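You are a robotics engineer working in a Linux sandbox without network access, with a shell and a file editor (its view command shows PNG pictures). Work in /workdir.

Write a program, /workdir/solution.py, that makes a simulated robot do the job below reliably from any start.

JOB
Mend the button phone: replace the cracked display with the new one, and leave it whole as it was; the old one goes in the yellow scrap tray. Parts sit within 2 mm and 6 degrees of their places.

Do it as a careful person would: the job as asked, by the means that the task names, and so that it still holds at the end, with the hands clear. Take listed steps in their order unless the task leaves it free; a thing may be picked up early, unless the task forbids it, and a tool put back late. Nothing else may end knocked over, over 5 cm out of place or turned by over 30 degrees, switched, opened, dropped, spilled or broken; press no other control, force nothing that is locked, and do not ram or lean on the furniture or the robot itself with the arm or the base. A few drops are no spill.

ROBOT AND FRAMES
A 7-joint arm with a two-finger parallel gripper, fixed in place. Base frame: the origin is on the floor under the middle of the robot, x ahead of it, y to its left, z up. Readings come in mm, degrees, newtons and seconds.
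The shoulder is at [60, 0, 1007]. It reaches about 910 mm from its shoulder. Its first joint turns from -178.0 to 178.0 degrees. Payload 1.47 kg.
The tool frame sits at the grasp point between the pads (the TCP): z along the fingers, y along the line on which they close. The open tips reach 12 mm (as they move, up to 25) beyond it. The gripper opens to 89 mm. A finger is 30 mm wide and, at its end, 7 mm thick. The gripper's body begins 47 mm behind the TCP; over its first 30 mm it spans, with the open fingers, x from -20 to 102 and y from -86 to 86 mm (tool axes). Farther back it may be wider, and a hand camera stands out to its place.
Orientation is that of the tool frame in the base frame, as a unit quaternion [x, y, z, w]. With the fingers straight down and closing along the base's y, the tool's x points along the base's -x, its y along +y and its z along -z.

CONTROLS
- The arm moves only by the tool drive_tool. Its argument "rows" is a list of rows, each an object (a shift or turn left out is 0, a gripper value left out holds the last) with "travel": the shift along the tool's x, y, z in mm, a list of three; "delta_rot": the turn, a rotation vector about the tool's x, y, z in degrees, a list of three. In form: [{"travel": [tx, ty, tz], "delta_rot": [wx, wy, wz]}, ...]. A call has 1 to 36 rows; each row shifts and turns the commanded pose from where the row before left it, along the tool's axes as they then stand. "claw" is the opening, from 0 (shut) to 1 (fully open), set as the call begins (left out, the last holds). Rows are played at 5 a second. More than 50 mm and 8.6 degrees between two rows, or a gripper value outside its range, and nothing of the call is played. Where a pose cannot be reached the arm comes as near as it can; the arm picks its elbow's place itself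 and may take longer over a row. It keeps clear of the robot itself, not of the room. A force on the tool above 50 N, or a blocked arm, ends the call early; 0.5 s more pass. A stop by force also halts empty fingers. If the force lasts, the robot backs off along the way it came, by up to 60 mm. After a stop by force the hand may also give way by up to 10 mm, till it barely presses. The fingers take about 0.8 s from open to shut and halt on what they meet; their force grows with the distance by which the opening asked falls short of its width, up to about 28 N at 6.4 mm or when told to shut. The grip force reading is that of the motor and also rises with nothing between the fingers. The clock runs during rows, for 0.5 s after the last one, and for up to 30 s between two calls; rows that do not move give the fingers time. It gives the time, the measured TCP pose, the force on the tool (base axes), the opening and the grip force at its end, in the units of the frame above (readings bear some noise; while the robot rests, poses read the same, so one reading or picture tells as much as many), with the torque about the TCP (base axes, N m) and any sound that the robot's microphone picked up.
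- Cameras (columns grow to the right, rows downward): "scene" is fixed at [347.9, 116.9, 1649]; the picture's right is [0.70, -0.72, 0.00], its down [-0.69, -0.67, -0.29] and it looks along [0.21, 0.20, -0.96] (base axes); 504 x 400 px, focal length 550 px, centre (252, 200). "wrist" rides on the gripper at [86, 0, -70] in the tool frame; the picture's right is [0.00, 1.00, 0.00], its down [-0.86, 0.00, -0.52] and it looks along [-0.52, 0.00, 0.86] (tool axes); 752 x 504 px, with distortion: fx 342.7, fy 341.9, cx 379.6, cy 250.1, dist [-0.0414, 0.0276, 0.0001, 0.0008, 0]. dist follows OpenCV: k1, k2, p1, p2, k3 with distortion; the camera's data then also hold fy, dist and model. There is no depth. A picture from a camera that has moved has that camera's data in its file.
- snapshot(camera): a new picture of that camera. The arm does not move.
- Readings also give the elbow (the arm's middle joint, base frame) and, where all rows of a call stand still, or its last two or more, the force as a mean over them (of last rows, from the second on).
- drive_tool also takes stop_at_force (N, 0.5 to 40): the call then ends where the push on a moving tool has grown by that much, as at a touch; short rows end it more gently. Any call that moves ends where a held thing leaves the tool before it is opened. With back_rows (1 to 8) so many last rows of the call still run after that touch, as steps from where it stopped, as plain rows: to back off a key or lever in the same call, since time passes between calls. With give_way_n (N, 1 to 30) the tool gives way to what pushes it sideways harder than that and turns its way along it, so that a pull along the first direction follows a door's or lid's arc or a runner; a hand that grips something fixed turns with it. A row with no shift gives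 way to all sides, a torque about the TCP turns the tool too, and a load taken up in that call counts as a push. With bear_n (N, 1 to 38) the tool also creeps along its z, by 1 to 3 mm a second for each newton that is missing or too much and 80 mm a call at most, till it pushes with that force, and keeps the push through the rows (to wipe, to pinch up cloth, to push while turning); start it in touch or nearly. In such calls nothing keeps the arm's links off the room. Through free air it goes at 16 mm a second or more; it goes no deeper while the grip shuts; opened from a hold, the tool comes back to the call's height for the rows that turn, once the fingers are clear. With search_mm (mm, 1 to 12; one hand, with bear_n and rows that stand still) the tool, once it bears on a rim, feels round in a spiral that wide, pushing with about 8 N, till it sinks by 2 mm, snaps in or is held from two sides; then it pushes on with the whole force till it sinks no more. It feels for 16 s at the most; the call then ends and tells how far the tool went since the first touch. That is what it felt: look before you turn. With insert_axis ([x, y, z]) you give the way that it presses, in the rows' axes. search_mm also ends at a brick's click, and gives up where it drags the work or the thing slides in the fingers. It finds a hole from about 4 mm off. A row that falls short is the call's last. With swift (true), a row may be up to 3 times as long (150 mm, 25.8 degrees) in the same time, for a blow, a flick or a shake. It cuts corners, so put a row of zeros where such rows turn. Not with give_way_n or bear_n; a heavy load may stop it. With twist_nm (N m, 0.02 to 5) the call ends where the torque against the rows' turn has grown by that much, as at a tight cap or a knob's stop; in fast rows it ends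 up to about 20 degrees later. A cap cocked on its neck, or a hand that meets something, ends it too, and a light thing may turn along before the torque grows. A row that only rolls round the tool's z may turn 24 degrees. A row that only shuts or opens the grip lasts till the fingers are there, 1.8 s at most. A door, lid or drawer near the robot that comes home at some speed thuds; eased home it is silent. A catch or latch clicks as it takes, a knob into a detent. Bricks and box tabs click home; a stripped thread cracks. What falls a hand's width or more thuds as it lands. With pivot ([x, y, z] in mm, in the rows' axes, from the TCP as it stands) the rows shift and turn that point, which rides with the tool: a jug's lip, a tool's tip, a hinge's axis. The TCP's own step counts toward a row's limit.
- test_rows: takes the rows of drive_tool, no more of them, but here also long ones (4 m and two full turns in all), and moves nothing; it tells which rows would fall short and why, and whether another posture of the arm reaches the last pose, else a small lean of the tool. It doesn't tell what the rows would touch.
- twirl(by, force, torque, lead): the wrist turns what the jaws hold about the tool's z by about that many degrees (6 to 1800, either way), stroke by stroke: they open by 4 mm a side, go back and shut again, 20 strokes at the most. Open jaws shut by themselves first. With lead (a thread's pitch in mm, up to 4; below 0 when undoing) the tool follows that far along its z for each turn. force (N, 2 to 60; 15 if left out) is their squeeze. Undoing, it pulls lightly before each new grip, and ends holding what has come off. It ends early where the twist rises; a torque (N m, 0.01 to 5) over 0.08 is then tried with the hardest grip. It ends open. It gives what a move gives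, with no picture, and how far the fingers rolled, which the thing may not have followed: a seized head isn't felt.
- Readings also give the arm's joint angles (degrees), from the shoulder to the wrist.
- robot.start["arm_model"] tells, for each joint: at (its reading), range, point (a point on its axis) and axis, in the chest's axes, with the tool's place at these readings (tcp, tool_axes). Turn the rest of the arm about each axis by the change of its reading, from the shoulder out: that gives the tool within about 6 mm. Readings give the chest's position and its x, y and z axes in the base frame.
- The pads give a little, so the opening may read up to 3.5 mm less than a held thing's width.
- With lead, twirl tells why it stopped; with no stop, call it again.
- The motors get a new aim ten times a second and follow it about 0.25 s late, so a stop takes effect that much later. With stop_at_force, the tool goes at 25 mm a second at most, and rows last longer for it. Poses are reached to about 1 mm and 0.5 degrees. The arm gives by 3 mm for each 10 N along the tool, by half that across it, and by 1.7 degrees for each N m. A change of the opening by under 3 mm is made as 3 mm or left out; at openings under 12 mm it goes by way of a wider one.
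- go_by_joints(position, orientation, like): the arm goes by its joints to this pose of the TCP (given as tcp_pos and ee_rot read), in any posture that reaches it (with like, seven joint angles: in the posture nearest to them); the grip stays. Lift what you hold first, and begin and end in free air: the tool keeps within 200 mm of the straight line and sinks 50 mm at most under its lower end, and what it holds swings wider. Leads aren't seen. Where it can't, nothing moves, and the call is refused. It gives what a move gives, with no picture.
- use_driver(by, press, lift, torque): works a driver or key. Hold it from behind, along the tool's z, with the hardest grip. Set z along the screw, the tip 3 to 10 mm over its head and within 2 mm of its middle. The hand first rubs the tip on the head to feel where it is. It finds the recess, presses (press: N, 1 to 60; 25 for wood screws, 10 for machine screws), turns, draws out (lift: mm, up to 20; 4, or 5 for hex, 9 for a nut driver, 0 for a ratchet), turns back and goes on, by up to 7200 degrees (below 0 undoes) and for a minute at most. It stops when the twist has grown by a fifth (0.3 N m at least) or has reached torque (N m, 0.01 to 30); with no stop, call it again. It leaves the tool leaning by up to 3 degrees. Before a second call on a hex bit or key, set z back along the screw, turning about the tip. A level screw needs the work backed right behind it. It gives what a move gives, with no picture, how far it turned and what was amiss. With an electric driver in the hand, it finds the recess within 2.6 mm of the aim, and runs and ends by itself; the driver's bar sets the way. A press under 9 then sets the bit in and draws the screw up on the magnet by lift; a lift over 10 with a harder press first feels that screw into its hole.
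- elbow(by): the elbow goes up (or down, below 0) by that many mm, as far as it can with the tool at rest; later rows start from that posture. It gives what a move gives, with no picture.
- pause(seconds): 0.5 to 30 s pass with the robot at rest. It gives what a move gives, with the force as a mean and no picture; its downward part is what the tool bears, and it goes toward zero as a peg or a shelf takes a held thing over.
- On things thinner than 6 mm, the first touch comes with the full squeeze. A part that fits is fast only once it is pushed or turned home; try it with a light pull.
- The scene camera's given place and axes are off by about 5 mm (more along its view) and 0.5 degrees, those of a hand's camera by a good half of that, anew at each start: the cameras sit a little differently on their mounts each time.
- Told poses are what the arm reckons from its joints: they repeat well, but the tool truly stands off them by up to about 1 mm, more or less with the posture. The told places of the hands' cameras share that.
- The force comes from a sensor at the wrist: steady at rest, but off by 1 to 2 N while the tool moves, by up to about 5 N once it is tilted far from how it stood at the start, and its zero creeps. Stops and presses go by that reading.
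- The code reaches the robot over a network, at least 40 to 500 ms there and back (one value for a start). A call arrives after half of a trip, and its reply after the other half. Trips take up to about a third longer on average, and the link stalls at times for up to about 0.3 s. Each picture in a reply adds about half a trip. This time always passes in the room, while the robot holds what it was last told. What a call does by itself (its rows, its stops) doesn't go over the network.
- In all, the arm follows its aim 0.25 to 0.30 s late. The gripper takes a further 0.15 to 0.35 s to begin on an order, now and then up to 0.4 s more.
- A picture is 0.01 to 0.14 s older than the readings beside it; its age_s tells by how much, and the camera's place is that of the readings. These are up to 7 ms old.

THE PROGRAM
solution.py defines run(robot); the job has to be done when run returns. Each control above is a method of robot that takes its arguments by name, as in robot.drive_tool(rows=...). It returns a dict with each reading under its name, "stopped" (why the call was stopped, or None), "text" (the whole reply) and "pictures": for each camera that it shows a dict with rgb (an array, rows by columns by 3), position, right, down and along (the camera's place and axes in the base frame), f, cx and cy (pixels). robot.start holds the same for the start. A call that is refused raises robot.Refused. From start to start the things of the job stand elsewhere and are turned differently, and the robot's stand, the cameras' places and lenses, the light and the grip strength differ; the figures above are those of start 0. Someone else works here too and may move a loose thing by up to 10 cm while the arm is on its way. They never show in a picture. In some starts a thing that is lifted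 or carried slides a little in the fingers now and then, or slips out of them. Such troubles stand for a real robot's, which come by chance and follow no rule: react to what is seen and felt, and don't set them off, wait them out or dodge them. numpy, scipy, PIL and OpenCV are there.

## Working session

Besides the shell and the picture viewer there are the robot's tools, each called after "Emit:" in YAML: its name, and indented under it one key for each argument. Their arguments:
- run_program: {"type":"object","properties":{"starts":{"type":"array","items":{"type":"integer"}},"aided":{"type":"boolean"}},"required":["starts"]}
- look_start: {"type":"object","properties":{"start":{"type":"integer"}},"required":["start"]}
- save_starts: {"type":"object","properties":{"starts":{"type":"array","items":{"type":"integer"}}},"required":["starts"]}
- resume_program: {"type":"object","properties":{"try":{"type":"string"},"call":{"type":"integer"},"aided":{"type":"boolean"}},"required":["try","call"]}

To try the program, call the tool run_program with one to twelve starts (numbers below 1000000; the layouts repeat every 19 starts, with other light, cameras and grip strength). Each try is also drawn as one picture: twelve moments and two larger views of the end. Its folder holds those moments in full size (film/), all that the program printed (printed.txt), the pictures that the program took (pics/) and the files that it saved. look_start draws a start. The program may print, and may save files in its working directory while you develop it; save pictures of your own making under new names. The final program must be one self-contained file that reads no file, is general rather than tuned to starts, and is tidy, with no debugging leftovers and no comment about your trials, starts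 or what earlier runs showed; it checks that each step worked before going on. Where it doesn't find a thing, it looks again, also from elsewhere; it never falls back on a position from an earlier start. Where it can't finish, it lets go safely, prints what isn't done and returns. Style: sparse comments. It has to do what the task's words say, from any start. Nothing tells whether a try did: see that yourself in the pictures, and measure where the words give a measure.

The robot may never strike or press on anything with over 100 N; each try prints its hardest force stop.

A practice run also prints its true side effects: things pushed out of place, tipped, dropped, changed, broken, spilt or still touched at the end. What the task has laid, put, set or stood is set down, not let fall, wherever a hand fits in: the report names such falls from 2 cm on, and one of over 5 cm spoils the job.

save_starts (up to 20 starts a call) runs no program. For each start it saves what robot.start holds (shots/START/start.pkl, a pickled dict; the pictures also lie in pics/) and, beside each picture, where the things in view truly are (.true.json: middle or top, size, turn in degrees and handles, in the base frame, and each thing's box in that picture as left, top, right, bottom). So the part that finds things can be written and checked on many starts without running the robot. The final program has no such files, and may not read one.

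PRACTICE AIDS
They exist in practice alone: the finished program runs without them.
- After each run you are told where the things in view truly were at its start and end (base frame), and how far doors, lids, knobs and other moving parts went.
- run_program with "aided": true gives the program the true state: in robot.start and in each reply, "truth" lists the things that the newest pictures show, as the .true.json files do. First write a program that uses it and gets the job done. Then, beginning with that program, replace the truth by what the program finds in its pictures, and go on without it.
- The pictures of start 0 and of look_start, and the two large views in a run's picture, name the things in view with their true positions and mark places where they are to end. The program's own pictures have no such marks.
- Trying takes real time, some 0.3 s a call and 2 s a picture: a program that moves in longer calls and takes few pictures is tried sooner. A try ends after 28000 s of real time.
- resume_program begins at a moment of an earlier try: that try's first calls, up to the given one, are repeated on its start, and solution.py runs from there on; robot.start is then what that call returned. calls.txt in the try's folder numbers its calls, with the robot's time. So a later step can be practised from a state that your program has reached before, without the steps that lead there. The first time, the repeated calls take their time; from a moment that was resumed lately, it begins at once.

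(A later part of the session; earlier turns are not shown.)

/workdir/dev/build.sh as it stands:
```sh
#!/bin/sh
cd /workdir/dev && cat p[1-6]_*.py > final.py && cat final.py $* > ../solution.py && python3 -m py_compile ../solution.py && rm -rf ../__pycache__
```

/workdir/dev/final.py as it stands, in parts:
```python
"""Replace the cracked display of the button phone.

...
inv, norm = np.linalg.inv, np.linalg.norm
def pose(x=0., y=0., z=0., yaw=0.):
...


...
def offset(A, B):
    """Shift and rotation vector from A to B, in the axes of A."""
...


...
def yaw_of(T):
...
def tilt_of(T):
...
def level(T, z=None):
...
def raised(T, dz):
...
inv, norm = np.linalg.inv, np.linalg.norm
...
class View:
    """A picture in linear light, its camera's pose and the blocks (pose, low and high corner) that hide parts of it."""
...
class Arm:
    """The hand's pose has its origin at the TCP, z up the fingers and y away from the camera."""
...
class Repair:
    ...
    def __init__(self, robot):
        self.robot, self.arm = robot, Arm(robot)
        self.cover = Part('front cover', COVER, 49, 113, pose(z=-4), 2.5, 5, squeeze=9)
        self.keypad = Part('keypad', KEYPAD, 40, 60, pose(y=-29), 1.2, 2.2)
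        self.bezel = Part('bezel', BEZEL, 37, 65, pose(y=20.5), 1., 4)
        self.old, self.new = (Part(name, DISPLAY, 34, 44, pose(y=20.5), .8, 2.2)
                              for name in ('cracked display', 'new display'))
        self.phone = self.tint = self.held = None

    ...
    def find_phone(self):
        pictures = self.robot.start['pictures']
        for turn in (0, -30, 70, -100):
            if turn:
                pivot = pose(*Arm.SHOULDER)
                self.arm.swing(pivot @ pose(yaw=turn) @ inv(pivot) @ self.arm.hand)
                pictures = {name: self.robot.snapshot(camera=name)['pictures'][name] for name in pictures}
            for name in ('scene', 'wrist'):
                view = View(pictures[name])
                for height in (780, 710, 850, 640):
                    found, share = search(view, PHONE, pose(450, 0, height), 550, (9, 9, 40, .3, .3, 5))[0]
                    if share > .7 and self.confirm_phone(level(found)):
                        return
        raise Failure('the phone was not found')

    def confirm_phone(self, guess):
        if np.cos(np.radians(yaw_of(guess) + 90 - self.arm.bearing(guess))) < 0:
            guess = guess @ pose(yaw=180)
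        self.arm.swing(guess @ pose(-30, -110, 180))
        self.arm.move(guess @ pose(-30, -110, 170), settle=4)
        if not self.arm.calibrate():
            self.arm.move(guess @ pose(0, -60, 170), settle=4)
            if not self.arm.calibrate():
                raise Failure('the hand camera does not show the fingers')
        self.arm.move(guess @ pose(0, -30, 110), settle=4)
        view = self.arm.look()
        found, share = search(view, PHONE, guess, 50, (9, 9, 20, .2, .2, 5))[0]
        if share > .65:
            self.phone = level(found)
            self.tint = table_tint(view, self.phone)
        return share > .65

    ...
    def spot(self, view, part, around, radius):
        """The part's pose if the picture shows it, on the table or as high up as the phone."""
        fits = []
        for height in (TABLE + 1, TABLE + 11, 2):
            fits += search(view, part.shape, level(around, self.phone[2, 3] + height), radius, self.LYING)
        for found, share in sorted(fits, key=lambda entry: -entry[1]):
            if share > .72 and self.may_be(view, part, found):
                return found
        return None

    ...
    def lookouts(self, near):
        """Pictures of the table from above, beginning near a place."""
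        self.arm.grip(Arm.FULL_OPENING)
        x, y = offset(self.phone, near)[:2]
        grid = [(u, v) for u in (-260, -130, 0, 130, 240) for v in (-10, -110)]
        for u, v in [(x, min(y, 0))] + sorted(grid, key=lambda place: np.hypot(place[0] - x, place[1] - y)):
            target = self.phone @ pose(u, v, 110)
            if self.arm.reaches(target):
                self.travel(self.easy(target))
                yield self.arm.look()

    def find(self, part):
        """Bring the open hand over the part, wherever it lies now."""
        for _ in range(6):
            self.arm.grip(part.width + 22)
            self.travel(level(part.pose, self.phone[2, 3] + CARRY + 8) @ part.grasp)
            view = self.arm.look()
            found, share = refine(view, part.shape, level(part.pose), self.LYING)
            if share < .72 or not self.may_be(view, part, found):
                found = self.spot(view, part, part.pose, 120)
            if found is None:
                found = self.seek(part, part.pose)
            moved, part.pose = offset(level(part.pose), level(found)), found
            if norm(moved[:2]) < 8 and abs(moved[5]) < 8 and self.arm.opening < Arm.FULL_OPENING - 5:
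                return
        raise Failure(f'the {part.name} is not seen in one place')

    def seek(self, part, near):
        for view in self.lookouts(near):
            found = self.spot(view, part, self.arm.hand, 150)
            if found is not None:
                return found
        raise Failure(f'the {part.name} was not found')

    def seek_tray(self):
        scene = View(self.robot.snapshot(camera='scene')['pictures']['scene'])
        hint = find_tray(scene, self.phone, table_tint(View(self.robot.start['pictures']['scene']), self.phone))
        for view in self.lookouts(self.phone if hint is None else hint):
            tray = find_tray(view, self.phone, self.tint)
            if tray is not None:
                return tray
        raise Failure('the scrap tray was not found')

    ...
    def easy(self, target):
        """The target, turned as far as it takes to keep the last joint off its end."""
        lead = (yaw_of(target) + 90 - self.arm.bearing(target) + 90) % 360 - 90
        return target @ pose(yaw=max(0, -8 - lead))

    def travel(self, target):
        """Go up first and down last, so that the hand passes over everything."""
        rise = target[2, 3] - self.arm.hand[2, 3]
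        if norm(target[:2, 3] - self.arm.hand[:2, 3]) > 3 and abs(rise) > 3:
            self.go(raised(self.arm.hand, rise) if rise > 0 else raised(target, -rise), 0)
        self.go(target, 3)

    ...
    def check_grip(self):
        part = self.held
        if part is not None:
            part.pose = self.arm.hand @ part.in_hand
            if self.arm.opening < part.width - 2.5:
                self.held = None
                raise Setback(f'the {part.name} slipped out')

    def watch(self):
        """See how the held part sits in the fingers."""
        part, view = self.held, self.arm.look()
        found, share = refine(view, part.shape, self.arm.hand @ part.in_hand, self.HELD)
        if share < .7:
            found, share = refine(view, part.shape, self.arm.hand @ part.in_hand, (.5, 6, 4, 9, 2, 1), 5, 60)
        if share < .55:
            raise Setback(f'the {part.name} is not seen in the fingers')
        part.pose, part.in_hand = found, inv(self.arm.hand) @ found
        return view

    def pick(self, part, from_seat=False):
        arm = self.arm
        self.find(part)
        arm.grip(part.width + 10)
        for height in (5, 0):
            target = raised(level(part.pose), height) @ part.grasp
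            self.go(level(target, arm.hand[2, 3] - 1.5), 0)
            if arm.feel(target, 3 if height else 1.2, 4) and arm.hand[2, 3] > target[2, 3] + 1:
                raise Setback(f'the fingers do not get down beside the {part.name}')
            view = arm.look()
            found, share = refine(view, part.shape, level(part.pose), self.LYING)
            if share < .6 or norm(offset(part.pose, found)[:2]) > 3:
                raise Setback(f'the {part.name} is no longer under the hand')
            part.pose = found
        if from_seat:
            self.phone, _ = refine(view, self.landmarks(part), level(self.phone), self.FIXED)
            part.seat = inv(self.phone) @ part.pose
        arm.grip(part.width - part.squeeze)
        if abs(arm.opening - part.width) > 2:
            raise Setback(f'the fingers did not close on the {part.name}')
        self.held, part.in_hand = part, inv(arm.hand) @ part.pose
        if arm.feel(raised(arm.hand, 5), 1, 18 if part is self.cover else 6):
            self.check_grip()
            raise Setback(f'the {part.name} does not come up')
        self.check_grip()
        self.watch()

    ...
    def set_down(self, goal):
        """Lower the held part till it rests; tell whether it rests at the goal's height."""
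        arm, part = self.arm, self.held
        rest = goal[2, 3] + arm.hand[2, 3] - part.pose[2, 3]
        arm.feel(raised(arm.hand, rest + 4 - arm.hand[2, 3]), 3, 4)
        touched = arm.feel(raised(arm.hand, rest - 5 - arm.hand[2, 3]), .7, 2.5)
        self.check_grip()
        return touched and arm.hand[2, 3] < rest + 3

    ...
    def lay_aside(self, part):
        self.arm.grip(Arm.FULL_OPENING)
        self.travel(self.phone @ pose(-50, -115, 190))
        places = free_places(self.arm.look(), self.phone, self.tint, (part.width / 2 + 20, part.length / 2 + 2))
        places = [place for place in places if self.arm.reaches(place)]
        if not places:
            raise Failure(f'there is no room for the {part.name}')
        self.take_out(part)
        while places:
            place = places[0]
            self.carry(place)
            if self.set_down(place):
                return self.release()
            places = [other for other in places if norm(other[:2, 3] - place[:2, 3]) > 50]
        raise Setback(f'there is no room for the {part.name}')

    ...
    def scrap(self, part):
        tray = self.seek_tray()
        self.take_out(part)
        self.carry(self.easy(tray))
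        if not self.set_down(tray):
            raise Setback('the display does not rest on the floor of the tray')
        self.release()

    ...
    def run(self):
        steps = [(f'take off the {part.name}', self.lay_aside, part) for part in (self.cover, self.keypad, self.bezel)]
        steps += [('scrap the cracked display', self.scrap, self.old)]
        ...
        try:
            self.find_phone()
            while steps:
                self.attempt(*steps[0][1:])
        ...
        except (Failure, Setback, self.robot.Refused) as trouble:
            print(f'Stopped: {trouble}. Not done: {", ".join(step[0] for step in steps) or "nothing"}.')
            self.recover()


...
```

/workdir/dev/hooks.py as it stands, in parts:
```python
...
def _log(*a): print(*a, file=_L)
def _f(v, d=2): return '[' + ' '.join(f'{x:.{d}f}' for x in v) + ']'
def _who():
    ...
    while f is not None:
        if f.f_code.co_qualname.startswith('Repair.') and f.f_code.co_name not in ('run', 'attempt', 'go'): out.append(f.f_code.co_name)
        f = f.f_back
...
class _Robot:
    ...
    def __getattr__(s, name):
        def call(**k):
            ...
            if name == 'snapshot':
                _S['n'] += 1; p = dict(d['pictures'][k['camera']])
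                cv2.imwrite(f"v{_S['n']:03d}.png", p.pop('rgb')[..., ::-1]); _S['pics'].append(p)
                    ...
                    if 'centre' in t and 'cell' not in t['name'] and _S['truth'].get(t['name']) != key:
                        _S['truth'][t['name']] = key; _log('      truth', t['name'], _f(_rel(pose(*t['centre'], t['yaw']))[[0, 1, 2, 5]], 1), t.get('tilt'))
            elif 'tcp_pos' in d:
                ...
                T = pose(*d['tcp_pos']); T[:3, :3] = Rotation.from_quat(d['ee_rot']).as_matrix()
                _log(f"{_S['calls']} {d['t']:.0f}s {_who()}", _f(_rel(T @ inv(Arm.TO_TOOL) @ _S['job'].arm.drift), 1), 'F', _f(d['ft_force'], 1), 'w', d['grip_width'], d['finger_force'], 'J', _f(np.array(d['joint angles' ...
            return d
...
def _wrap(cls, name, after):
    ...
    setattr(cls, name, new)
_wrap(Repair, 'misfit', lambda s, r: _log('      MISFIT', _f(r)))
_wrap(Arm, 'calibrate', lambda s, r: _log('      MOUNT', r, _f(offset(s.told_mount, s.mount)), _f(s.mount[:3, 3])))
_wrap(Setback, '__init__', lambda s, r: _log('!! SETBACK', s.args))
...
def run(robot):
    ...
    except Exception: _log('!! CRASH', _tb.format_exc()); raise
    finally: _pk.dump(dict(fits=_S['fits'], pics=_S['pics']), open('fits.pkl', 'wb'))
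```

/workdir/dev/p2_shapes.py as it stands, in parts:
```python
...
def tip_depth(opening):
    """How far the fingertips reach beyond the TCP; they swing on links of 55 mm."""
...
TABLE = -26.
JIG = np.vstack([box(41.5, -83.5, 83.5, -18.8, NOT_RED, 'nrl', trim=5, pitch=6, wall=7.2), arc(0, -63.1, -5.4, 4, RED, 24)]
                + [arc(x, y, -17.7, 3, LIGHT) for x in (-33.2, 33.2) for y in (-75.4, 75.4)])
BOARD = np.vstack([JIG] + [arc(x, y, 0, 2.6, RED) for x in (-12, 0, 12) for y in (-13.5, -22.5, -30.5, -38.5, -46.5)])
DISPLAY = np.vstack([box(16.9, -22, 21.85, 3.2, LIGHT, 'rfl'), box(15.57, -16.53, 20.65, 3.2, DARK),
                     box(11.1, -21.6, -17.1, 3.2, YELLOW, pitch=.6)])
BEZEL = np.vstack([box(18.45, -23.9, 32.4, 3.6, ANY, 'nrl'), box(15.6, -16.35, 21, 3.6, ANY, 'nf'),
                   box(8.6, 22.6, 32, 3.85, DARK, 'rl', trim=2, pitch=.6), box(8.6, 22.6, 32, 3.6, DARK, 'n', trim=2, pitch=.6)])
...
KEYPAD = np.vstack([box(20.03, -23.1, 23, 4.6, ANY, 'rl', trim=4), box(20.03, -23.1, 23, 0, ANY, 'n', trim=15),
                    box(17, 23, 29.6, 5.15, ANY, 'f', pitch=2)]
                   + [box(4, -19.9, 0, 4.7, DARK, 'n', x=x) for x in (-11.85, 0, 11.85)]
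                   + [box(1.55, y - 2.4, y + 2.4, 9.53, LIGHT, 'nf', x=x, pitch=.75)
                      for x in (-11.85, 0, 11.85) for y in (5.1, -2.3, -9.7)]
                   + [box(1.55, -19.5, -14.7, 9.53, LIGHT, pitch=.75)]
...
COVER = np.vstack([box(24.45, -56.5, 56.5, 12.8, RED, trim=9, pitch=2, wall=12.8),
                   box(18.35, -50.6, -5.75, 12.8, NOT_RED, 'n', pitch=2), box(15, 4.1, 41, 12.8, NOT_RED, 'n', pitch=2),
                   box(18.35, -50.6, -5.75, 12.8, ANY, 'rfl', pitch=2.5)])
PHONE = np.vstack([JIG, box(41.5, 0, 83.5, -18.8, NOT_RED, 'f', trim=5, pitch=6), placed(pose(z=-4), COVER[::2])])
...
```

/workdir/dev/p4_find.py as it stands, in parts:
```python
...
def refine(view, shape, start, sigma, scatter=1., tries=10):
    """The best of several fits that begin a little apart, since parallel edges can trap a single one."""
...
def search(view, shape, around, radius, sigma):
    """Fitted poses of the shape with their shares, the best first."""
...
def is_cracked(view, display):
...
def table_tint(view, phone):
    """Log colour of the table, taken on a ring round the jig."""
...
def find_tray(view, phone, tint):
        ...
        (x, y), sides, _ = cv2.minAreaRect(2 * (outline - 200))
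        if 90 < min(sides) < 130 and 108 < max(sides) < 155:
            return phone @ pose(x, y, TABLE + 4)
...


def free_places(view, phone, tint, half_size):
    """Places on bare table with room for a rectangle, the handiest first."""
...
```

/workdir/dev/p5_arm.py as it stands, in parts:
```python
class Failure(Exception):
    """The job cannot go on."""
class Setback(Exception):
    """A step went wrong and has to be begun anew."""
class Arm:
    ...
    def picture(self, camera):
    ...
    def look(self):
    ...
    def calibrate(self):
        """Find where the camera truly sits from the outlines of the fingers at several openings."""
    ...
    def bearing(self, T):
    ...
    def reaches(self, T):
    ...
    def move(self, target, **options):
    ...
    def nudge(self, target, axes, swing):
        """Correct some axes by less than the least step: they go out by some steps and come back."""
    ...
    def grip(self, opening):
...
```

View /workdir/pics/a.png

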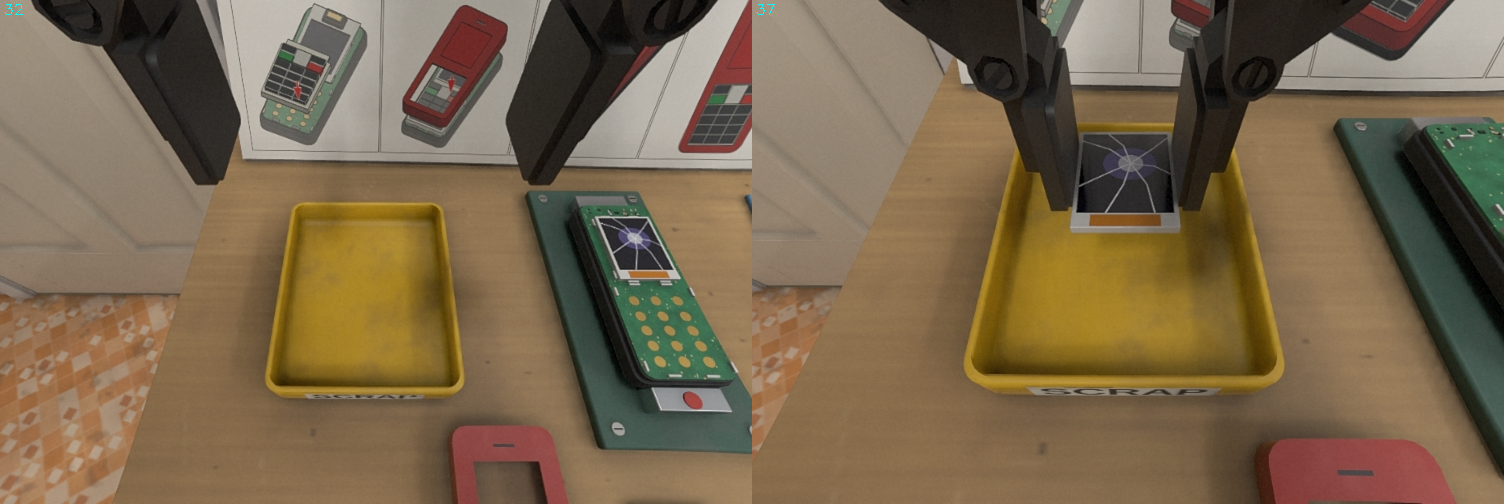

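```bash
cd /workdir/dev && sed -i '/^TRAY = /d' p2_shapes.py && sed -i 's/if 90 < min(sides) < 130 and 108 < max(sides) < 155/if 88 < min(sides) < 130 and 98 < max(sides) < 155/' p4_find.py && cat > p6_job.py <<'E'
class Part:
    def __init__(self, name, shape, width, length, seat, tips, lift=11., squeeze=3.8):
        self.name, self.shape, self.width, self.length = name, shape, width, length
        self.seat = seat                              # its place in the phone
        self.grasp = pose(z=tip_depth(width) + tips)  # the hand, as seen from the part
        self.lift = lift                              # how high over the board it is carried
        self.squeeze = squeeze                        # how far the fingers are told to close beyond its width
        self.pose = self.in_hand = None
        self.seated, self.tries = False, 0


class Repair:
    LYING, HELD, FIXED = (5, 5, 5, 2, 2, 5), (.5, 3, 3, 2, 1, .5), (1, 1, .4, .05, .05, .2)
    CLEAR = 27.  # height over the board at which the empty fingers pass everything

    def __init__(self, robot):
        self.robot, self.arm = robot, Arm(robot)
        self.cover = Part('front cover', COVER, 49, 113, pose(z=-4), 2.5, lift=19, squeeze=9)
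        self.keypad = Part('keypad', KEYPAD, 40, 60, pose(y=-29), 1.)
        self.bezel = Part('bezel', BEZEL, 37, 65, pose(y=20.5), .7)
        self.old = Part('cracked display', DISPLAY, 34, 44, pose(y=20.5), .6)
        self.new = Part('new display', DISPLAY, 34, 44, self.old.seat, .6)
        self.layers = [self.new, self.bezel, self.keypad, self.cover]
        self.phone = self.tint = self.held = None
        self.scrapped = False

    # Finding things

    def find_phone(self):
        pictures = self.robot.start['pictures']
        for turn in (0, -30, 70, -100):
            if turn:
                pivot = pose(*Arm.SHOULDER)
                self.arm.swing(pivot @ pose(yaw=turn) @ inv(pivot) @ self.arm.hand)
                pictures = {name: self.arm.picture(name) for name in pictures}
            for name in ('scene', 'wrist'):
                view = View(pictures[name])
                for height in (780, 710, 850, 640):
                    found, share = search(view, PHONE, pose(450, 0, height), 550, (9, 9, 40, .3, .3, 5))[0]
                    if share > .7 and self.confirm_phone(level(found)):
                        return
        raise Failure('the phone was not found')

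    def confirm_phone(self, guess):
        if np.cos(np.radians(yaw_of(guess) + 90 - self.arm.bearing(guess))) < 0:
            guess = guess @ pose(yaw=180)
        self.arm.swing(guess @ pose(-30, -110, 170))
        if not self.arm.calibrate():
            self.arm.move(guess @ pose(0, -60, 170))
            if not self.arm.calibrate():
                raise Failure('the hand camera does not show the fingers')
        self.arm.move(guess @ pose(0, -30, 110))
        view = self.arm.look()
        found, share = search(view, PHONE, guess, 50, (9, 9, 20, .2, .2, 5))[0]
        if share < .65:
            return False
        self.phone = level(found)
        self.tint = table_tint(view, self.phone)
        for part in (self.old, *self.layers[1:]):
            part.pose, part.seated = self.phone @ part.seat, True
        return True

    def refit_phone(self, view, part):
        landmarks = JIG if part in (self.cover, self.keypad) else BOARD
        found, share = refine(view, landmarks, level(self.phone), self.FIXED, tries=4)
        if share < .4:
            raise Setback('the phone is not seen under the hand')
        self.phone = found

    def spot(self, view, part, around, radius):
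        """The part's pose if the picture shows it, on the table or as high up as the phone."""
        fits = []
        for height in (TABLE + 1, TABLE + 11, 2):
            fits += search(view, part.shape, level(around, self.phone[2, 3] + height), radius, self.LYING)
        for found, share in sorted(fits, key=lambda entry: -entry[1]):
            if share > .72 and self.may_be(view, part, found):
                return found
        return None

    def may_be(self, view, part, found):
        if not TABLE - 6 < found[2, 3] - self.phone[2, 3] < 13:
            return False
        return part.shape is not DISPLAY or is_cracked(view, found) == (part is self.old)

    def lookouts(self, near):
        """Pictures of the table from above, beginning near a place."""
        self.arm.grip(Arm.FULL_OPENING)
        x, y = offset(self.phone, near)[:2]
        grid = [(u, v) for u in (-260, -130, 0, 130, 240) for v in (-10, -110)]
        for u, v in [(x, min(y, 0))] + sorted(grid, key=lambda place: np.hypot(place[0] - x, place[1] - y)):
            target = self.phone @ pose(u, v, 110)
            if self.arm.reaches(target):
                self.travel(self.easy(target))
                yield self.arm.look()

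    def find(self, part):
        """Bring the open hand over the part, wherever it lies now."""
        for _ in range(6):
            self.travel(level(part.pose, self.phone[2, 3] + self.CLEAR) @ part.grasp)
            self.arm.grip(part.width + 22)
            view = self.arm.look()
            found, share = refine(view, part.shape, part.pose, self.LYING)
            if share < .72 or not self.may_be(view, part, found):
                found = self.spot(view, part, part.pose, 120)
            if found is None:
                part.pose = self.seek(part, part.pose)
                continue
            moved, part.pose = offset(level(part.pose), level(found)), found
            if norm(moved[:2]) < 3 and abs(moved[5]) < 3:
                return view
        raise Failure(f'the {part.name} is not seen in one place')

    def seek(self, part, near):
        for view in self.lookouts(near):
            found = self.spot(view, part, self.arm.hand, 150)
            if found is not None:
                return found
        raise Failure(f'the {part.name} was not found')

    def seek_tray(self):
        tint = table_tint(View(self.robot.start['pictures']['scene']), self.phone)
        hint = find_tray(View(self.arm.picture('scene')), self.phone, tint)
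        for view in self.lookouts(self.phone if hint is None else hint):
            tray = find_tray(view, self.phone, self.tint)
            if tray is not None:
                return tray
        raise Failure('the scrap tray was not found')

    def on_phone(self, part):
        return part.pose is not None and (abs(offset(self.phone, part.pose)[:2]) < (45, 85)).all()

    def check_seat(self, part, view):
        self.refit_phone(view, part)
        part.pose, share = refine(view, part.shape, part.pose, self.LYING)
        x, y, z, pitch, roll, yaw = offset(self.phone @ part.seat, part.pose)
        corner = z + np.radians(abs(pitch) * part.length + abs(roll) * part.width) / 2
        part.seated = share > .6 and abs(x) < .9 and abs(y) < 1.3 and abs(yaw) < 2 and corner < .95

    # Moving things

    def easy(self, target):
        """The target, turned as far as it takes to keep the last joint off its end."""
        lead = (yaw_of(target) + 90 - self.arm.bearing(target) + 90) % 360 - 90
        return target @ pose(yaw=max(0, 4 - lead))

    def travel(self, target):
        """Go up first and down last, so that the hand passes over everything."""
        aim = self.arm.aim
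        rise = target[2, 3] - aim[2, 3]
        if norm(target[:2, 3] - aim[:2, 3]) > 3 and abs(rise) > 3:
            self.go(raised(aim, rise) if rise > 0 else raised(target, -rise))
        self.go(target)

    def go(self, target):
        stopped = self.arm.move(target, stop_at_force=5) if self.held else self.arm.move(target)
        self.check_grip()
        if stopped:
            raise Setback('the hand met something on its way')

    def push(self, depth, force, creep=0.):
        touched = self.arm.push(depth, force, creep)
        self.check_grip()
        return touched

    def check_grip(self):
        part = self.held
        if part:
            part.pose = self.arm.hand @ part.in_hand
            if self.arm.opening < part.width - 2.5:
                self.held = None
                raise Setback(f'the {part.name} slipped out')

    def watch(self):
        """See how the held part sits in the fingers."""
        part, view = self.held, self.arm.look()
        found, share = refine(view, part.shape, part.pose, self.HELD)
        if share < .7:
            found, share = refine(view, part.shape, part.pose, (.5, 6, 4, 9, 3, 1), 5, 60)
        if share < .55:
            raise Setback(f'the {part.name} is not seen in the fingers')
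        part.pose, part.in_hand = found, inv(self.arm.hand) @ found
        return view

    def trim(self, target, slack):
        for swing in (2.2, 2.6, 3, 2.4):
            axes = abs(offset(self.arm.hand, target)) > slack
            if axes.any():
                self.arm.nudge(target, axes, swing)

    def pick(self, part):
        arm = self.arm
        self.find(part)
        arm.grip(part.width + 10)
        for height in (5, 0):
            target = (part.pose if tilt_of(part.pose) > 1.5 else level(part.pose)) @ part.grasp
            above = offset(target, arm.hand)[2]
            if height:
                self.go(target @ pose(z=above))
            else:
                self.trim(target @ pose(z=above), (.25, .8, 9, .6, .6, .4))
            self.push(above - height, 4)
            if offset(target, arm.hand)[2] > height + 2:
                raise Setback(f'the fingers do not get down beside the {part.name}')
            if not height:
                self.trim(target, (9, 9, .3, 9, 9, 9))
            view = arm.look()
            found, share = refine(view, part.shape, part.pose, self.LYING)
            if share < .6 or norm(offset(part.pose, found)[:2]) > 3:
                raise Setback(f'the {part.name} is no longer under the hand')
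            part.pose = found
        if part.seated and part.in_hand is None:
            self.refit_phone(view, part)
            part.seat[:] = inv(self.phone) @ part.pose
        part.seated = False
        arm.grip(part.width - part.squeeze)
        if abs(arm.opening - part.width) > 2:
            raise Setback(f'the fingers did not close on the {part.name}')
        self.held, part.in_hand = part, inv(arm.hand) @ part.pose
        if self.push(0, 18 if part is self.cover else 6, creep=-6):
            raise Setback(f'the {part.name} does not come up')
        self.watch()

    def carry(self, goal):
        part = self.held
        self.travel(level(goal, self.phone[2, 3] + part.lift) @ inv(level(part.in_hand)))

    def set_down(self, goal):
        """Lower the held part till it rests; tell whether it rests at the goal's height."""
        part = self.held
        touched = self.push(part.pose[2, 3] - goal[2, 3] - 4, 2.5, creep=9)
        return touched and part.pose[2, 3] < goal[2, 3] + 2.5

    def open_hand(self):
        self.held = None
        self.arm.grip(self.arm.opening + 10)

    def rise(self):
        height = self.phone[2, 3] + self.CLEAR + 24 - self.arm.hand[2, 3]
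        if height > 1:
            self.arm.move(self.arm.aim @ pose(z=height))

    def align(self):
        """Bring the held part to where a straight push along the fingers seats it."""
        arm, part = self.arm, self.held
        for turn in range(12):
            self.refit_phone(self.watch(), part)
            seat = self.phone @ part.seat
            landing = pose(*arm.hand[:3, 2] * (seat[2, 3] - part.pose[2, 3])) @ part.pose
            target = level(seat) @ inv(level(landing)) @ arm.hand
            slack = np.array([.2, .2, 9, 9, 9, .25]) * (1 + turn / 8)
            axes = abs(offset(arm.hand, target)) > slack
            if not axes.any():
                return
            arm.nudge(target, axes, 2.2 + .37 * turn % 1)
            self.check_grip()

    def press_home(self):
        for force in (12, 20, 28, 36):
            self.push(0, force, creep=force)
            self.watch()
            if 'click' in self.arm.reply['text']:
                return True
        return False

    # The steps

    def lay_aside(self, part):
        self.travel(self.phone @ pose(-50, -115, 190))
        self.arm.grip(Arm.FULL_OPENING)
        places = free_places(self.arm.look(), self.phone, self.tint, (part.width / 2 + 20, part.length / 2 + 2))
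        places = [place for place in places if self.arm.reaches(place)]
        if not places:
            raise Failure(f'there is no room for the {part.name}')
        self.pick(part)
        while places:
            place = places[0]
            self.carry(place)
            self.watch()
            if self.set_down(place):
                return self.open_hand()
            places = [other for other in places if norm(other[:2, 3] - place[:2, 3]) > 50]
        raise Setback(f'there is no room for the {part.name}')

    def scrap(self, part):
        tray = self.seek_tray()
        self.pick(part)
        while norm(offset(tray, part.pose)[:2]) > 14:
            self.carry(self.easy(tray))
            tray = find_tray(self.watch(), self.phone, self.tint)
            if tray is None:
                raise Setback('the scrap tray is no longer there')
        if not self.set_down(tray):
            raise Setback('the display does not rest on the floor of the tray')
        self.open_hand()
        self.scrapped = True

    def put_in(self, part):
        if part.pose is None:
            part.pose = self.seek(part, self.phone @ pose(130))
        self.pick(part)
        self.carry(self.phone @ part.seat)
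        self.align()
        fast = self.set_down(self.phone @ part.seat) and (part is not self.cover or self.press_home())
        self.open_hand()
        self.check_seat(part, self.arm.look())
        if not part.seated:
            raise Setback(f'the {part.name} did not go into its place')

    def next_step(self):
        """Clear the way to the lowest layer that is not right, then put that layer in."""
        for index, layer in enumerate(self.layers):
            if not layer.seated:
                above = [part for part in self.layers[index + 1:] if self.on_phone(part)]
                if above:
                    return self.lay_aside, above[-1]
                return (self.put_in, layer) if self.scrapped else (self.scrap, self.old)
        return None, None

    def let_go(self):
        """Leave whatever is held on something that bears it."""
        if self.held:
            self.arm.push(0, 3, creep=50)
            self.held.pose = self.arm.hand @ self.held.in_hand
        self.open_hand()

    def mend(self):
        self.find_phone()
        for _ in range(20):
            step, part = self.next_step()
            if step is None:
                return self.travel(self.phone @ pose(0, -100, 170))
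            try:
                step(part)
            except Setback as trouble:
                print(f'Trying again: {trouble}.')
                self.let_go()
            self.rise()
        raise Failure('too many steps went wrong')

    def run(self):
        try:
            self.mend()
        except (Failure, Setback, self.robot.Refused) as trouble:
            left = [f'fitting the {part.name}' for part in self.layers if not part.seated]
            print(f'Stopped: {trouble}. Not done:', ', '.join(['scrapping the old display'] * (not self.scrapped) + left))
            self.let_go()
            if self.phone is not None:
                self.rise()


def run(robot):
    Repair(robot).run()
E
python3 - <<'E'
s=open('hooks.py').read()
s=s.replace(" @ _S['job'].arm.drift","")
s=s.replace("not in ('run', 'attempt', 'go')","not in ('run', 'mend', 'go', 'push')")
s=s.replace("_wrap(Repair, 'misfit', lambda s, r: _log('      MISFIT', _f(r)))\n","""_wrap(Repair, 'next_step', lambda s, r: _log('== STEP', r[0] and r[0].__name__, r[1] and r[1].name))
_cs = Repair.check_seat
def _check_seat(s, part, view):
    _cs(s, part, view); _log('== SEAT', part.name, part.seated, _f(offset(s.phone @ part.seat, part.pose)))
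Repair.check_seat = _check_seat
_rp = Repair.refit_phone
def _refit(s, view, part):
    _rp(s, view, part); _log('      MISFIT', _f(offset(s.phone @ part.seat, part.pose)))
Repair.refit_phone = _refit
""")
s=s.replace("_S['truth'][t['name']] = key; _log(","_S['truth'][t['name']] = key; _S.setdefault('sizes', {})[t['name']] = t; _log(")
s=s.replace("pics=_S['pics'])","pics=_S['pics'], sizes=_S.get('sizes'))")
open('hooks.py','w').write(s)
E
./build.sh hooks.py
```

```text
(no output)
```

Emit:
run_program:
  starts: [1]
  aided: true

```text
start 1: the program crashed; ended at 20 s after 13 calls; force stops 0; side effects: none; picture: runs/014_start1/film.png
truly, at the start (base frame, mm): new display middle [652.0, 316.0, 753.0], turned -39.0 degrees; display bezel middle [547.0, 433.0, 769.0], turned -45.0 degrees; keypad middle [511.0, 398.0, 771.0], turned -45.0 degrees; front cover middle [529.0, 416.0, 768.0], turned -45.0 degrees; cracked display middle [544.0, 431.0, 768.0], turned -45.0 degrees; yellow scrap tray top [416.0, 529.0, 744.0], turned -45.0 degrees; display rest middle [647.0, 249.0, 745.0], turned -39.0 degrees; torch lens middle [702.0, 87.0, 746.0], turned -45.0 degrees; scrap tray middle [416.0, 529.0, 751.0], turned -45.0 degrees
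truly, at the end (base frame, mm): new display middle [652.0, 316.0, 753.0], turned -39.0 degrees; display bezel middle [547.0, 433.0, 769.0], turned -45.0 degrees; keypad middle [511.0, 398.0, 771.0], turned -45.0 degrees; front cover middle [529.0, 416.0, 768.0], turned -45.0 degrees; cracked display middle [544.0, 431.0, 768.0], turned -45.0 degrees; yellow scrap tray top [416.0, 529.0, 744.0], turned -45.0 degrees; scrap tray middle [416.0, 529.0, 751.0], turned -45.0 degrees; display rest middle [647.0, 249.0, 745.0], turned -39.0 degrees; button phone leaflet middle [650.0, 588.0, 873.0], turned -47.0 degrees; round cell middle [772.0, 174.0, 776.0], turned -45.0 degrees; torch lens middle [702.0, 87.0, 746.0], turned -45.0 degrees; round cell middle [799.0, 201.0, 776.0], turned -45.0 degrees
Traceback (most recent call last):
  File "solution.py", line 832, in run
    try: _S['job'].run()
         ~~~~~~~~~~~~~^^
  File "solution.py", line 751, in run
    self.mend()
    ~~~~~~~~~^^
  File "solution.py", line 736, in mend
    self.find_phone()
    ~~~~~~~~~~~~~~~^^
  File "solution.py", line 449, in find_phone
    if share > .7 and self.confirm_phone(level(found)):
                      ~~~~~~~~~~~~~~~~~~^^^^^^^^^^^^^^
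  File "solution.py", line 457, in confirm_phone
    if not self.arm.calibrate():
           ~~~~~~~~~~~~~~~~~~^^
  File "solution.py", line 816, in new
    r = old(s, *a, **k); after(s, r); return r
                         ~~~~~^^^^^^
  File "solution.py", line 827, in <lambda>
    _wrap(Arm, 'calibrate', lambda s, r: _log('      MOUNT', r, _f(offset(s.told_mount, s.mount)), _f(s.mount[:3, 3])))
                                                                          ^^^^^^^^^^^^
AttributeError: 'Arm' object has no attribute 'told_mount'
```

```bash
cd /workdir/dev && sed -i 's/_f(offset(s.told_mount, s.mount)), //' hooks.py && python3 - <<'E'
s=open('p6_job.py').read()
s=s.replace("""        fast = self.set_down(self.phone @ part.seat) and (part is not self.cover or self.press_home())
        self.open_hand()
        self.check_seat(part, self.arm.look())
""","""        down = self.set_down(self.phone @ part.seat)
        fast = part is not self.cover or down and self.press_home()
        self.open_hand()
        if fast:
            self.check_seat(part, self.arm.look())
""")
open('p6_job.py','w').write(s)
E
./build.sh hooks.py
```

```text
(no output)
```

Emit:
run_program:
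  starts: [1]
  aided: true

```text
start 1: the program ran to its end; ended at 818 s after 505 calls; force stops 0; side effects: none; picture: runs/015_start1/film.png
truly, at the start (base frame, mm): new display middle [652.0, 316.0, 753.0], turned -39.0 degrees; display bezel middle [547.0, 433.0, 769.0], turned -45.0 degrees; keypad middle [511.0, 398.0, 771.0], turned -45.0 degrees; front cover middle [529.0, 416.0, 768.0], turned -45.0 degrees; cracked display middle [544.0, 431.0, 768.0], turned -45.0 degrees; yellow scrap tray top [416.0, 529.0, 744.0], turned -45.0 degrees; display rest middle [647.0, 249.0, 745.0], turned -39.0 degrees; torch lens middle [702.0, 87.0, 746.0], turned -45.0 degrees; scrap tray middle [416.0, 529.0, 751.0], turned -45.0 degrees
truly, at the end (base frame, mm): new display middle [544.0, 430.0, 768.0], turned -45.0 degrees; display bezel middle [546.0, 433.0, 769.0], turned -45.0 degrees; earpiece middle [563.0, 449.0, 772.0], turned -45.0 degrees; keypad middle [511.0, 398.0, 771.0], turned -45.0 degrees; front cover middle [529.0, 416.0, 770.0], turned -45.0 degrees; cracked display middle [418.0, 532.0, 746.0], turned -30.0 degrees; yellow scrap tray top [416.0, 529.0, 744.0], turned -45.0 degrees; scrap tray middle [416.0, 529.0, 751.0], turned -45.0 degrees; button phone leaflet middle [650.0, 588.0, 873.0], turned -47.0 degrees; display rest middle [647.0, 249.0, 745.0], turned -39.0 degrees; round cell middle [772.0, 174.0, 776.0], turned -45.0 degrees; round cell middle [799.0, 201.0, 776.0], turned -45.0 degrees; torch lens middle [702.0, 87.0, 746.0], turned -45.0 degrees; round cell middle [798.0, 148.0, 776.0], turned -45.0 degrees; round cell middle [825.0, 175.0, 776.0], turned -45.0 degrees; round cell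 middle [823.0, 123.0, 776.0], turned -45.0 degrees
Trying again: the scrap tray is no longer there.
Trying again: the front cover did not go into its place.
Trying again: the hand met something on its way.
Trying again: the hand met something on its way.
Trying again: the hand met something on its way.
Trying again: the front cover did not go into its place.
Trying again: the hand met something on its way.
Trying again: the front cover did not go into its place.
Trying again: the hand met something on its way.
Trying again: the front cover did not go into its place.
Trying again: the hand met something on its way.
Trying again: the front cover did not go into its place.
Trying again: the hand met something on its way.
Stopped: too many steps went wrong. Not done: fitting the front cover
```

```bash
cd /workdir; L=runs/015_start1/log.txt; grep -E "==|!!|MOUNT|PHONE" $L | cut -c1-150 | head -30; n=$(grep -n "STEP put_in front" $L | head -1| cut -d: -f1); sed -n "$((n+12)),$((n+75))p" $L | cut -c1-175
```

```text
   v1 find_phone:search PHONE 0.91 [526.95 413.60 767.58 -0.12 0.10 -45.13] hand [-240.60 152.25 -235.82 -0.16 -0.01 44.87] [0.91 0.75 0.75 0.36 0.29]
      MOUNT True [0.15 -84.73 69.18]
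   v7 find_phone/confirm_phone:search PHONE 0.88 [530.18 416.33 767.11 -0.05 -0.04 -45.03] hand [0.18 33.13 -110.39 -0.20 0.14 0.05] [0.88 0.64 0.19 0
== STEP lay_aside front cover
== STEP lay_aside keypad
== STEP lay_aside bezel
== STEP scrap cracked display
!! SETBACK ('the scrap tray is no longer there',)
== STEP scrap cracked display
== STEP put_in new display
== SEAT new display True [-0.13 -0.28 0.05 0.04 0.19 -0.20]
== STEP put_in bezel
== SEAT bezel True [-0.10 -0.17 -0.04 -0.74 0.10 0.04]
== STEP put_in keypad
== SEAT keypad True [0.31 0.05 -0.16 -0.13 0.08 -0.10]
== STEP put_in front cover
!! SETBACK ('the front cover did not go into its place',)
== STEP put_in front cover
!! SETBACK ('the hand met something on its way',)
== STEP put_in front cover
!! SETBACK ('the hand met something on its way',)
== STEP put_in front cover
!! SETBACK ('the hand met something on its way',)
== STEP put_in front cover
!! SETBACK ('the front cover did not go into its place',)
== STEP put_in front cover
!! SETBACK ('the hand met something on its way',)
== STEP put_in front cover
!! SETBACK ('the front cover did not go into its place',)
== STEP put_in front cover
224 404s put_in/pick [-100.5 -129.5 -0.5 -0.0 0.1 -0.0] F [0.1 0.1 -0.5] w 49.0 27.3 J [-47 119 160]
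225 407s put_in/pick [-100.2 -129.3 5.3 -0.0 0.1 -0.0] F [-0.2 0.1 -1.0] w 49.0 27.6 J [-48 119 161]
      truth front cover [-100.3 -130.2 -14.6 -0.0] 0
   v64 put_in/pick/watch COVER 0.71 [-100.20 -129.38 -20.10 -0.04 -0.04 -0.06] hand [0.02 -0.08 -25.37 -0.02 -0.14 -0.05] 
227 410s put_in/carry/travel [-100.3 -129.7 45.0 -0.0 0.1 -0.0] F [0.2 0.1 -0.6] w 49.0 27.5 J [-52 119 164]
228 417s put_in/carry/travel [-0.7 0.4 44.7 -0.0 0.1 -0.0] F [-0.4 0.1 -0.6] w 49.0 27.8 J [-43 84 156]
      truth front cover [-0.5 -0.8 25.2 -0.0] 0
   v65 put_in/align/watch COVER 0.74 [-0.70 0.36 19.26 0.03 -0.04 -0.09] hand [0.02 0.01 -25.49 0.05 -0.14 -0.08] 
   v65 put_in/align/refit_phone JIG 0.46 [-0.12 0.09 -0.43 -0.07 -0.01 -0.02] hand [0.63 -0.26 -45.18 -0.05 -0.10 -0.01] 
      MISFIT [-0.53 0.02 23.54 0.09 -0.05 -0.02]
230 419s put_in/align [-0.8 0.3 45.2 0.0 0.1 0.0] F [-0.3 0.1 -0.6] w 49.0 27.9 J [-43 84 156]
   v66 put_in/align/watch COVER 0.76 [-0.76 0.37 19.64 0.13 -0.12 -0.06] hand [0.05 0.06 -25.54 0.08 -0.22 -0.07] 
   v66 put_in/align/refit_phone JIG 0.50 [-0.00 0.28 -0.01 0.00 0.00 -0.02] hand [0.84 -0.04 -45.19 -0.05 -0.10 -0.03] 
      MISFIT [-0.71 -0.14 23.49 0.12 -0.13 0.00]
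232 421s put_in/align [0.0 -0.1 45.1 0.0 0.1 0.0] F [0.0 0.1 -0.9] w 49.0 27.6 J [-43 84 156]
   v67 put_in/align/watch COVER 0.76 [-0.00 -0.02 19.60 0.10 -0.10 -0.05] hand [0.03 0.02 -25.49 0.05 -0.20 -0.07] 
   v67 put_in/align/refit_phone JIG 0.55 [0.05 -0.28 0.17 -0.01 0.01 0.05] hand [0.11 -0.26 -44.92 -0.06 -0.09 0.02] 
      MISFIT [-0.01 0.03 23.27 0.10 -0.12 -0.05]
234 425s put_in/set_down [-0.2 0.1 23.0 0.1 0.1 -0.0] F [0.3 -0.3 -0.2] w 49.0 27.4 J [-43 84 155] TOUCH
235 428s put_in/press_home [-0.2 0.1 23.0 0.1 0.1 -0.0] F [-0.2 -0.2 0.2] w 49.0 27.8 J [-43 84 155] TOUCH
      truth front cover [-0.5 -0.9 3.5 -0.1] 0
   v68 put_in/press_home/watch COVER 0.74 [-0.28 0.28 -2.45 0.25 0.05 -0.08] hand [0.01 0.11 -25.47 0.20 -0.04 -0.06] 
237 431s put_in/press_home [-0.2 0.2 23.0 0.1 0.1 -0.0] F [-0.3 -0.4 0.4] w 49.0 27.5 J [-43 84 155] TOUCH
   v69 put_in/press_home/watch COVER 0.74 [-0.22 0.37 -2.49 0.25 0.19 -0.07] hand [-0.01 0.13 -25.50 0.19 0.10 -0.05] 
239 434s put_in/press_home [-0.1 0.4 20.8 0.2 0.0 -0.0] F [0.4 -0.2 -1.0] w 49.0 27.8 J [-43 84 155] heard: snap TOUCH
      truth front cover [-0.5 -0.9 2.5 -0.1] 0
   v70 put_in/press_home/watch COVER 0.80 [-0.11 -0.09 -3.61 -0.02 0.07 -0.07] hand [0.01 -0.59 -24.43 -0.18 0.02 -0.05] 
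241 438s put_in/press_home [0.0 2.3 16.7 0.1 0.3 -0.0] F [3.0 1.6 0.3] w 49.0 28.6 J [-42 84 155] TOUCH
   v71 put_in/press_home/watch COVER 0.85 [-0.14 -0.08 -3.60 0.20 0.30 -0.12] hand [-0.07 -2.40 -20.31 0.06 0.00 -0.09] 
243 440s put_in/open_hand [-0.6 -0.1 15.9 0.1 0.1 -0.0] F [-0.2 -0.3 -0.6] w 58.7 0.0 J [-42 84 155]
!! SETBACK ('the front cover did not go into its place',)
244 442s let_go/open_hand [-0.6 -0.1 15.9 0.1 0.1 -0.0] F [-0.2 -0.1 -0.5] w 68.8 0.0 J [-42 84 155]
245 444s rise [-0.4 0.8 51.5 0.1 0.1 -0.0] F [0.2 -0.1 -0.8] w 68.8 0.0 J [-44 84 157]
== STEP put_in front cover
246 445s pick/find/travel [-0.3 -0.2 51.5 -0.1 -0.5 -0.0] F [-0.2 -0.3 -0.9] w 68.8 0.1 J [-44 84 157]
247 446s put_in/pick/find [-0.5 -0.4 52.2 -0.1 -0.5 -0.0] F [0.1 0.0 -1.0] w 71.6 0.2 J [-44 84 157]
      truth front cover [-0.5 -0.9 1.5 -0.1] 0
   v72 put_in/pick/find COVER 0.95 [-0.02 0.07 -3.55 0.16 -0.17 -0.11] hand [0.05 0.55 -55.77 0.21 0.31 -0.09] 
249 448s put_in/pick [-0.5 -0.4 52.2 -0.1 -0.5 -0.0] F [0.5 -0.1 -0.9] w 58.7 0.1 J [-44 84 157]
250 449s put_in/pick [-0.5 -0.4 52.2 -0.1 -0.5 -0.0] F [0.3 -0.1 -0.9] w 58.7 0.0 J [-44 84 157]
251 452s put_in/pick [-0.7 0.1 27.1 -0.1 -0.5 -0.0] F [-0.2 0.0 -0.5] w 58.7 0.0 J [-42 84 156]
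   v73 put_in/pick COVER 0.91 [0.09 0.20 -3.78 0.08 -0.10 -0.15] hand [0.50 0.08 -30.90 0.14 0.38 -0.12] 
253 454s put_in/pick/trim [-0.7 0.1 27.2 -0.1 -0.5 -0.0] F [0.2 0.1 -0.7] w 58.7 0.0 J [-42 84 156]
254 455s put_in/pick/trim [-0.3 0.1 27.1 -0.1 -0.5 0.1] F [0.0 0.3 -0.6] w 58.7 0.0 J [-42 84 156]
255 457s put_in/pick/trim [-0.5 0.1 27.0 -0.1 -0.5 -0.0] F [-0.3 0.2 -1.0] w 58.7 0.0 J [-42 84 156]
256 458s put_in/pick/trim [-0.3 0.1 26.9 -0.1 -0.5 -0.0] F [-0.2 -0.2 -0.8] w 58.7 0.0 J [-42 84 156]
257 460s put_in/pick [-0.4 -0.3 21.3 -0.1 -0.5 -0.0] F [0.1 -0.1 -0.7] w 58.7 0.1 J [-42 84 156]
   v74 put_in/pick COVER 0.92 [0.12 -0.22 -3.82 0.21 -0.11 -0.14] hand [0.30 0.08 -25.14 0.26 0.37 -0.12] 
259 462s put_in/pick [0.1 -0.3 21.4 0.0 -0.0 -0.0] F [0.8 -1.0 -0.6] w 49.0 23.7 J [-42 84 156]
260 465s put_in/pick [0.1 -0.3 21.4 0.0 -0.0 -0.0] F [5.0 2.4 -12.2] w 49.0 23.4 J [-42 85 156]
      truth front cover [-0.5 -0.9 2.5 -0.1] 0
   v75 put_in/pick/watch COVER 0.82 [0.12 -0.21 -3.83 0.20 -0.02 -0.06] hand [0.00 0.14 -25.25 0.19 -0.00 -0.04] 
262 466s put_in/carry/travel [0.1 -0.3 20.9 -0.2 -0.0 -0.0] F [3.7 2.5 -0.3] w 49.0 24.1 J [-42 84 156] TOUCH
!! SETBACK ('the hand met something on its way',)
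263 467s let_go [0.0 -0.3 20.9 -0.2 -0.0 -0.0] F [-0.1 0.3 -0.6] w 49.0 24.0 J [-42 84 156] TOUCH
264 469s let_go/open_hand [0.1 -0.3 21.0 -0.2 -0.0 -0.0] F [-0.3 0.3 -0.7] w 59.0 0.0 J [-42 84 156]
265 470s rise [-0.1 0.1 50.8 -0.2 -0.0 -0.0] F [-0.1 0.0 -1.0] w 59.0 0.0 J [-43 83 157]
== STEP put_in front cover
266 472s pick/find/travel [-0.2 0.1 52.6 -0.2 -0.0 -0.0] F [0.1 0.2 -1.2] w 59.0 0.0 J [-43 83 157]
267 473s put_in/pick/find [-0.3 -0.0 52.6 0.3 0.0 -0.0] F [-0.6 -0.1 -0.9] w 71.3 0.1 J [-43 84 157]
      truth front cover [-0.5 -0.9 1.5 -0.1] 0
   v76 put_in/pick/find COVER 0.94 [-0.02 0.04 -3.94 0.18 -0.03 -0.10] hand [0.24 -0.22 -56.55 -0.09 -0.03 -0.07] 
269 475s put_in/pick [-0.2 -0.1 52.6 0.3 0.0 -0.0] F [-0.3 0.0 -0.9] w 59.0 0.1 J [-43 84 157]
270 476s put_in/pick [-0.3 -0.0 52.6 0.3 0.0 -0.0] F [-0.4 0.0 -1.0] w 59.0 0.0 J [-43 84 157]
```

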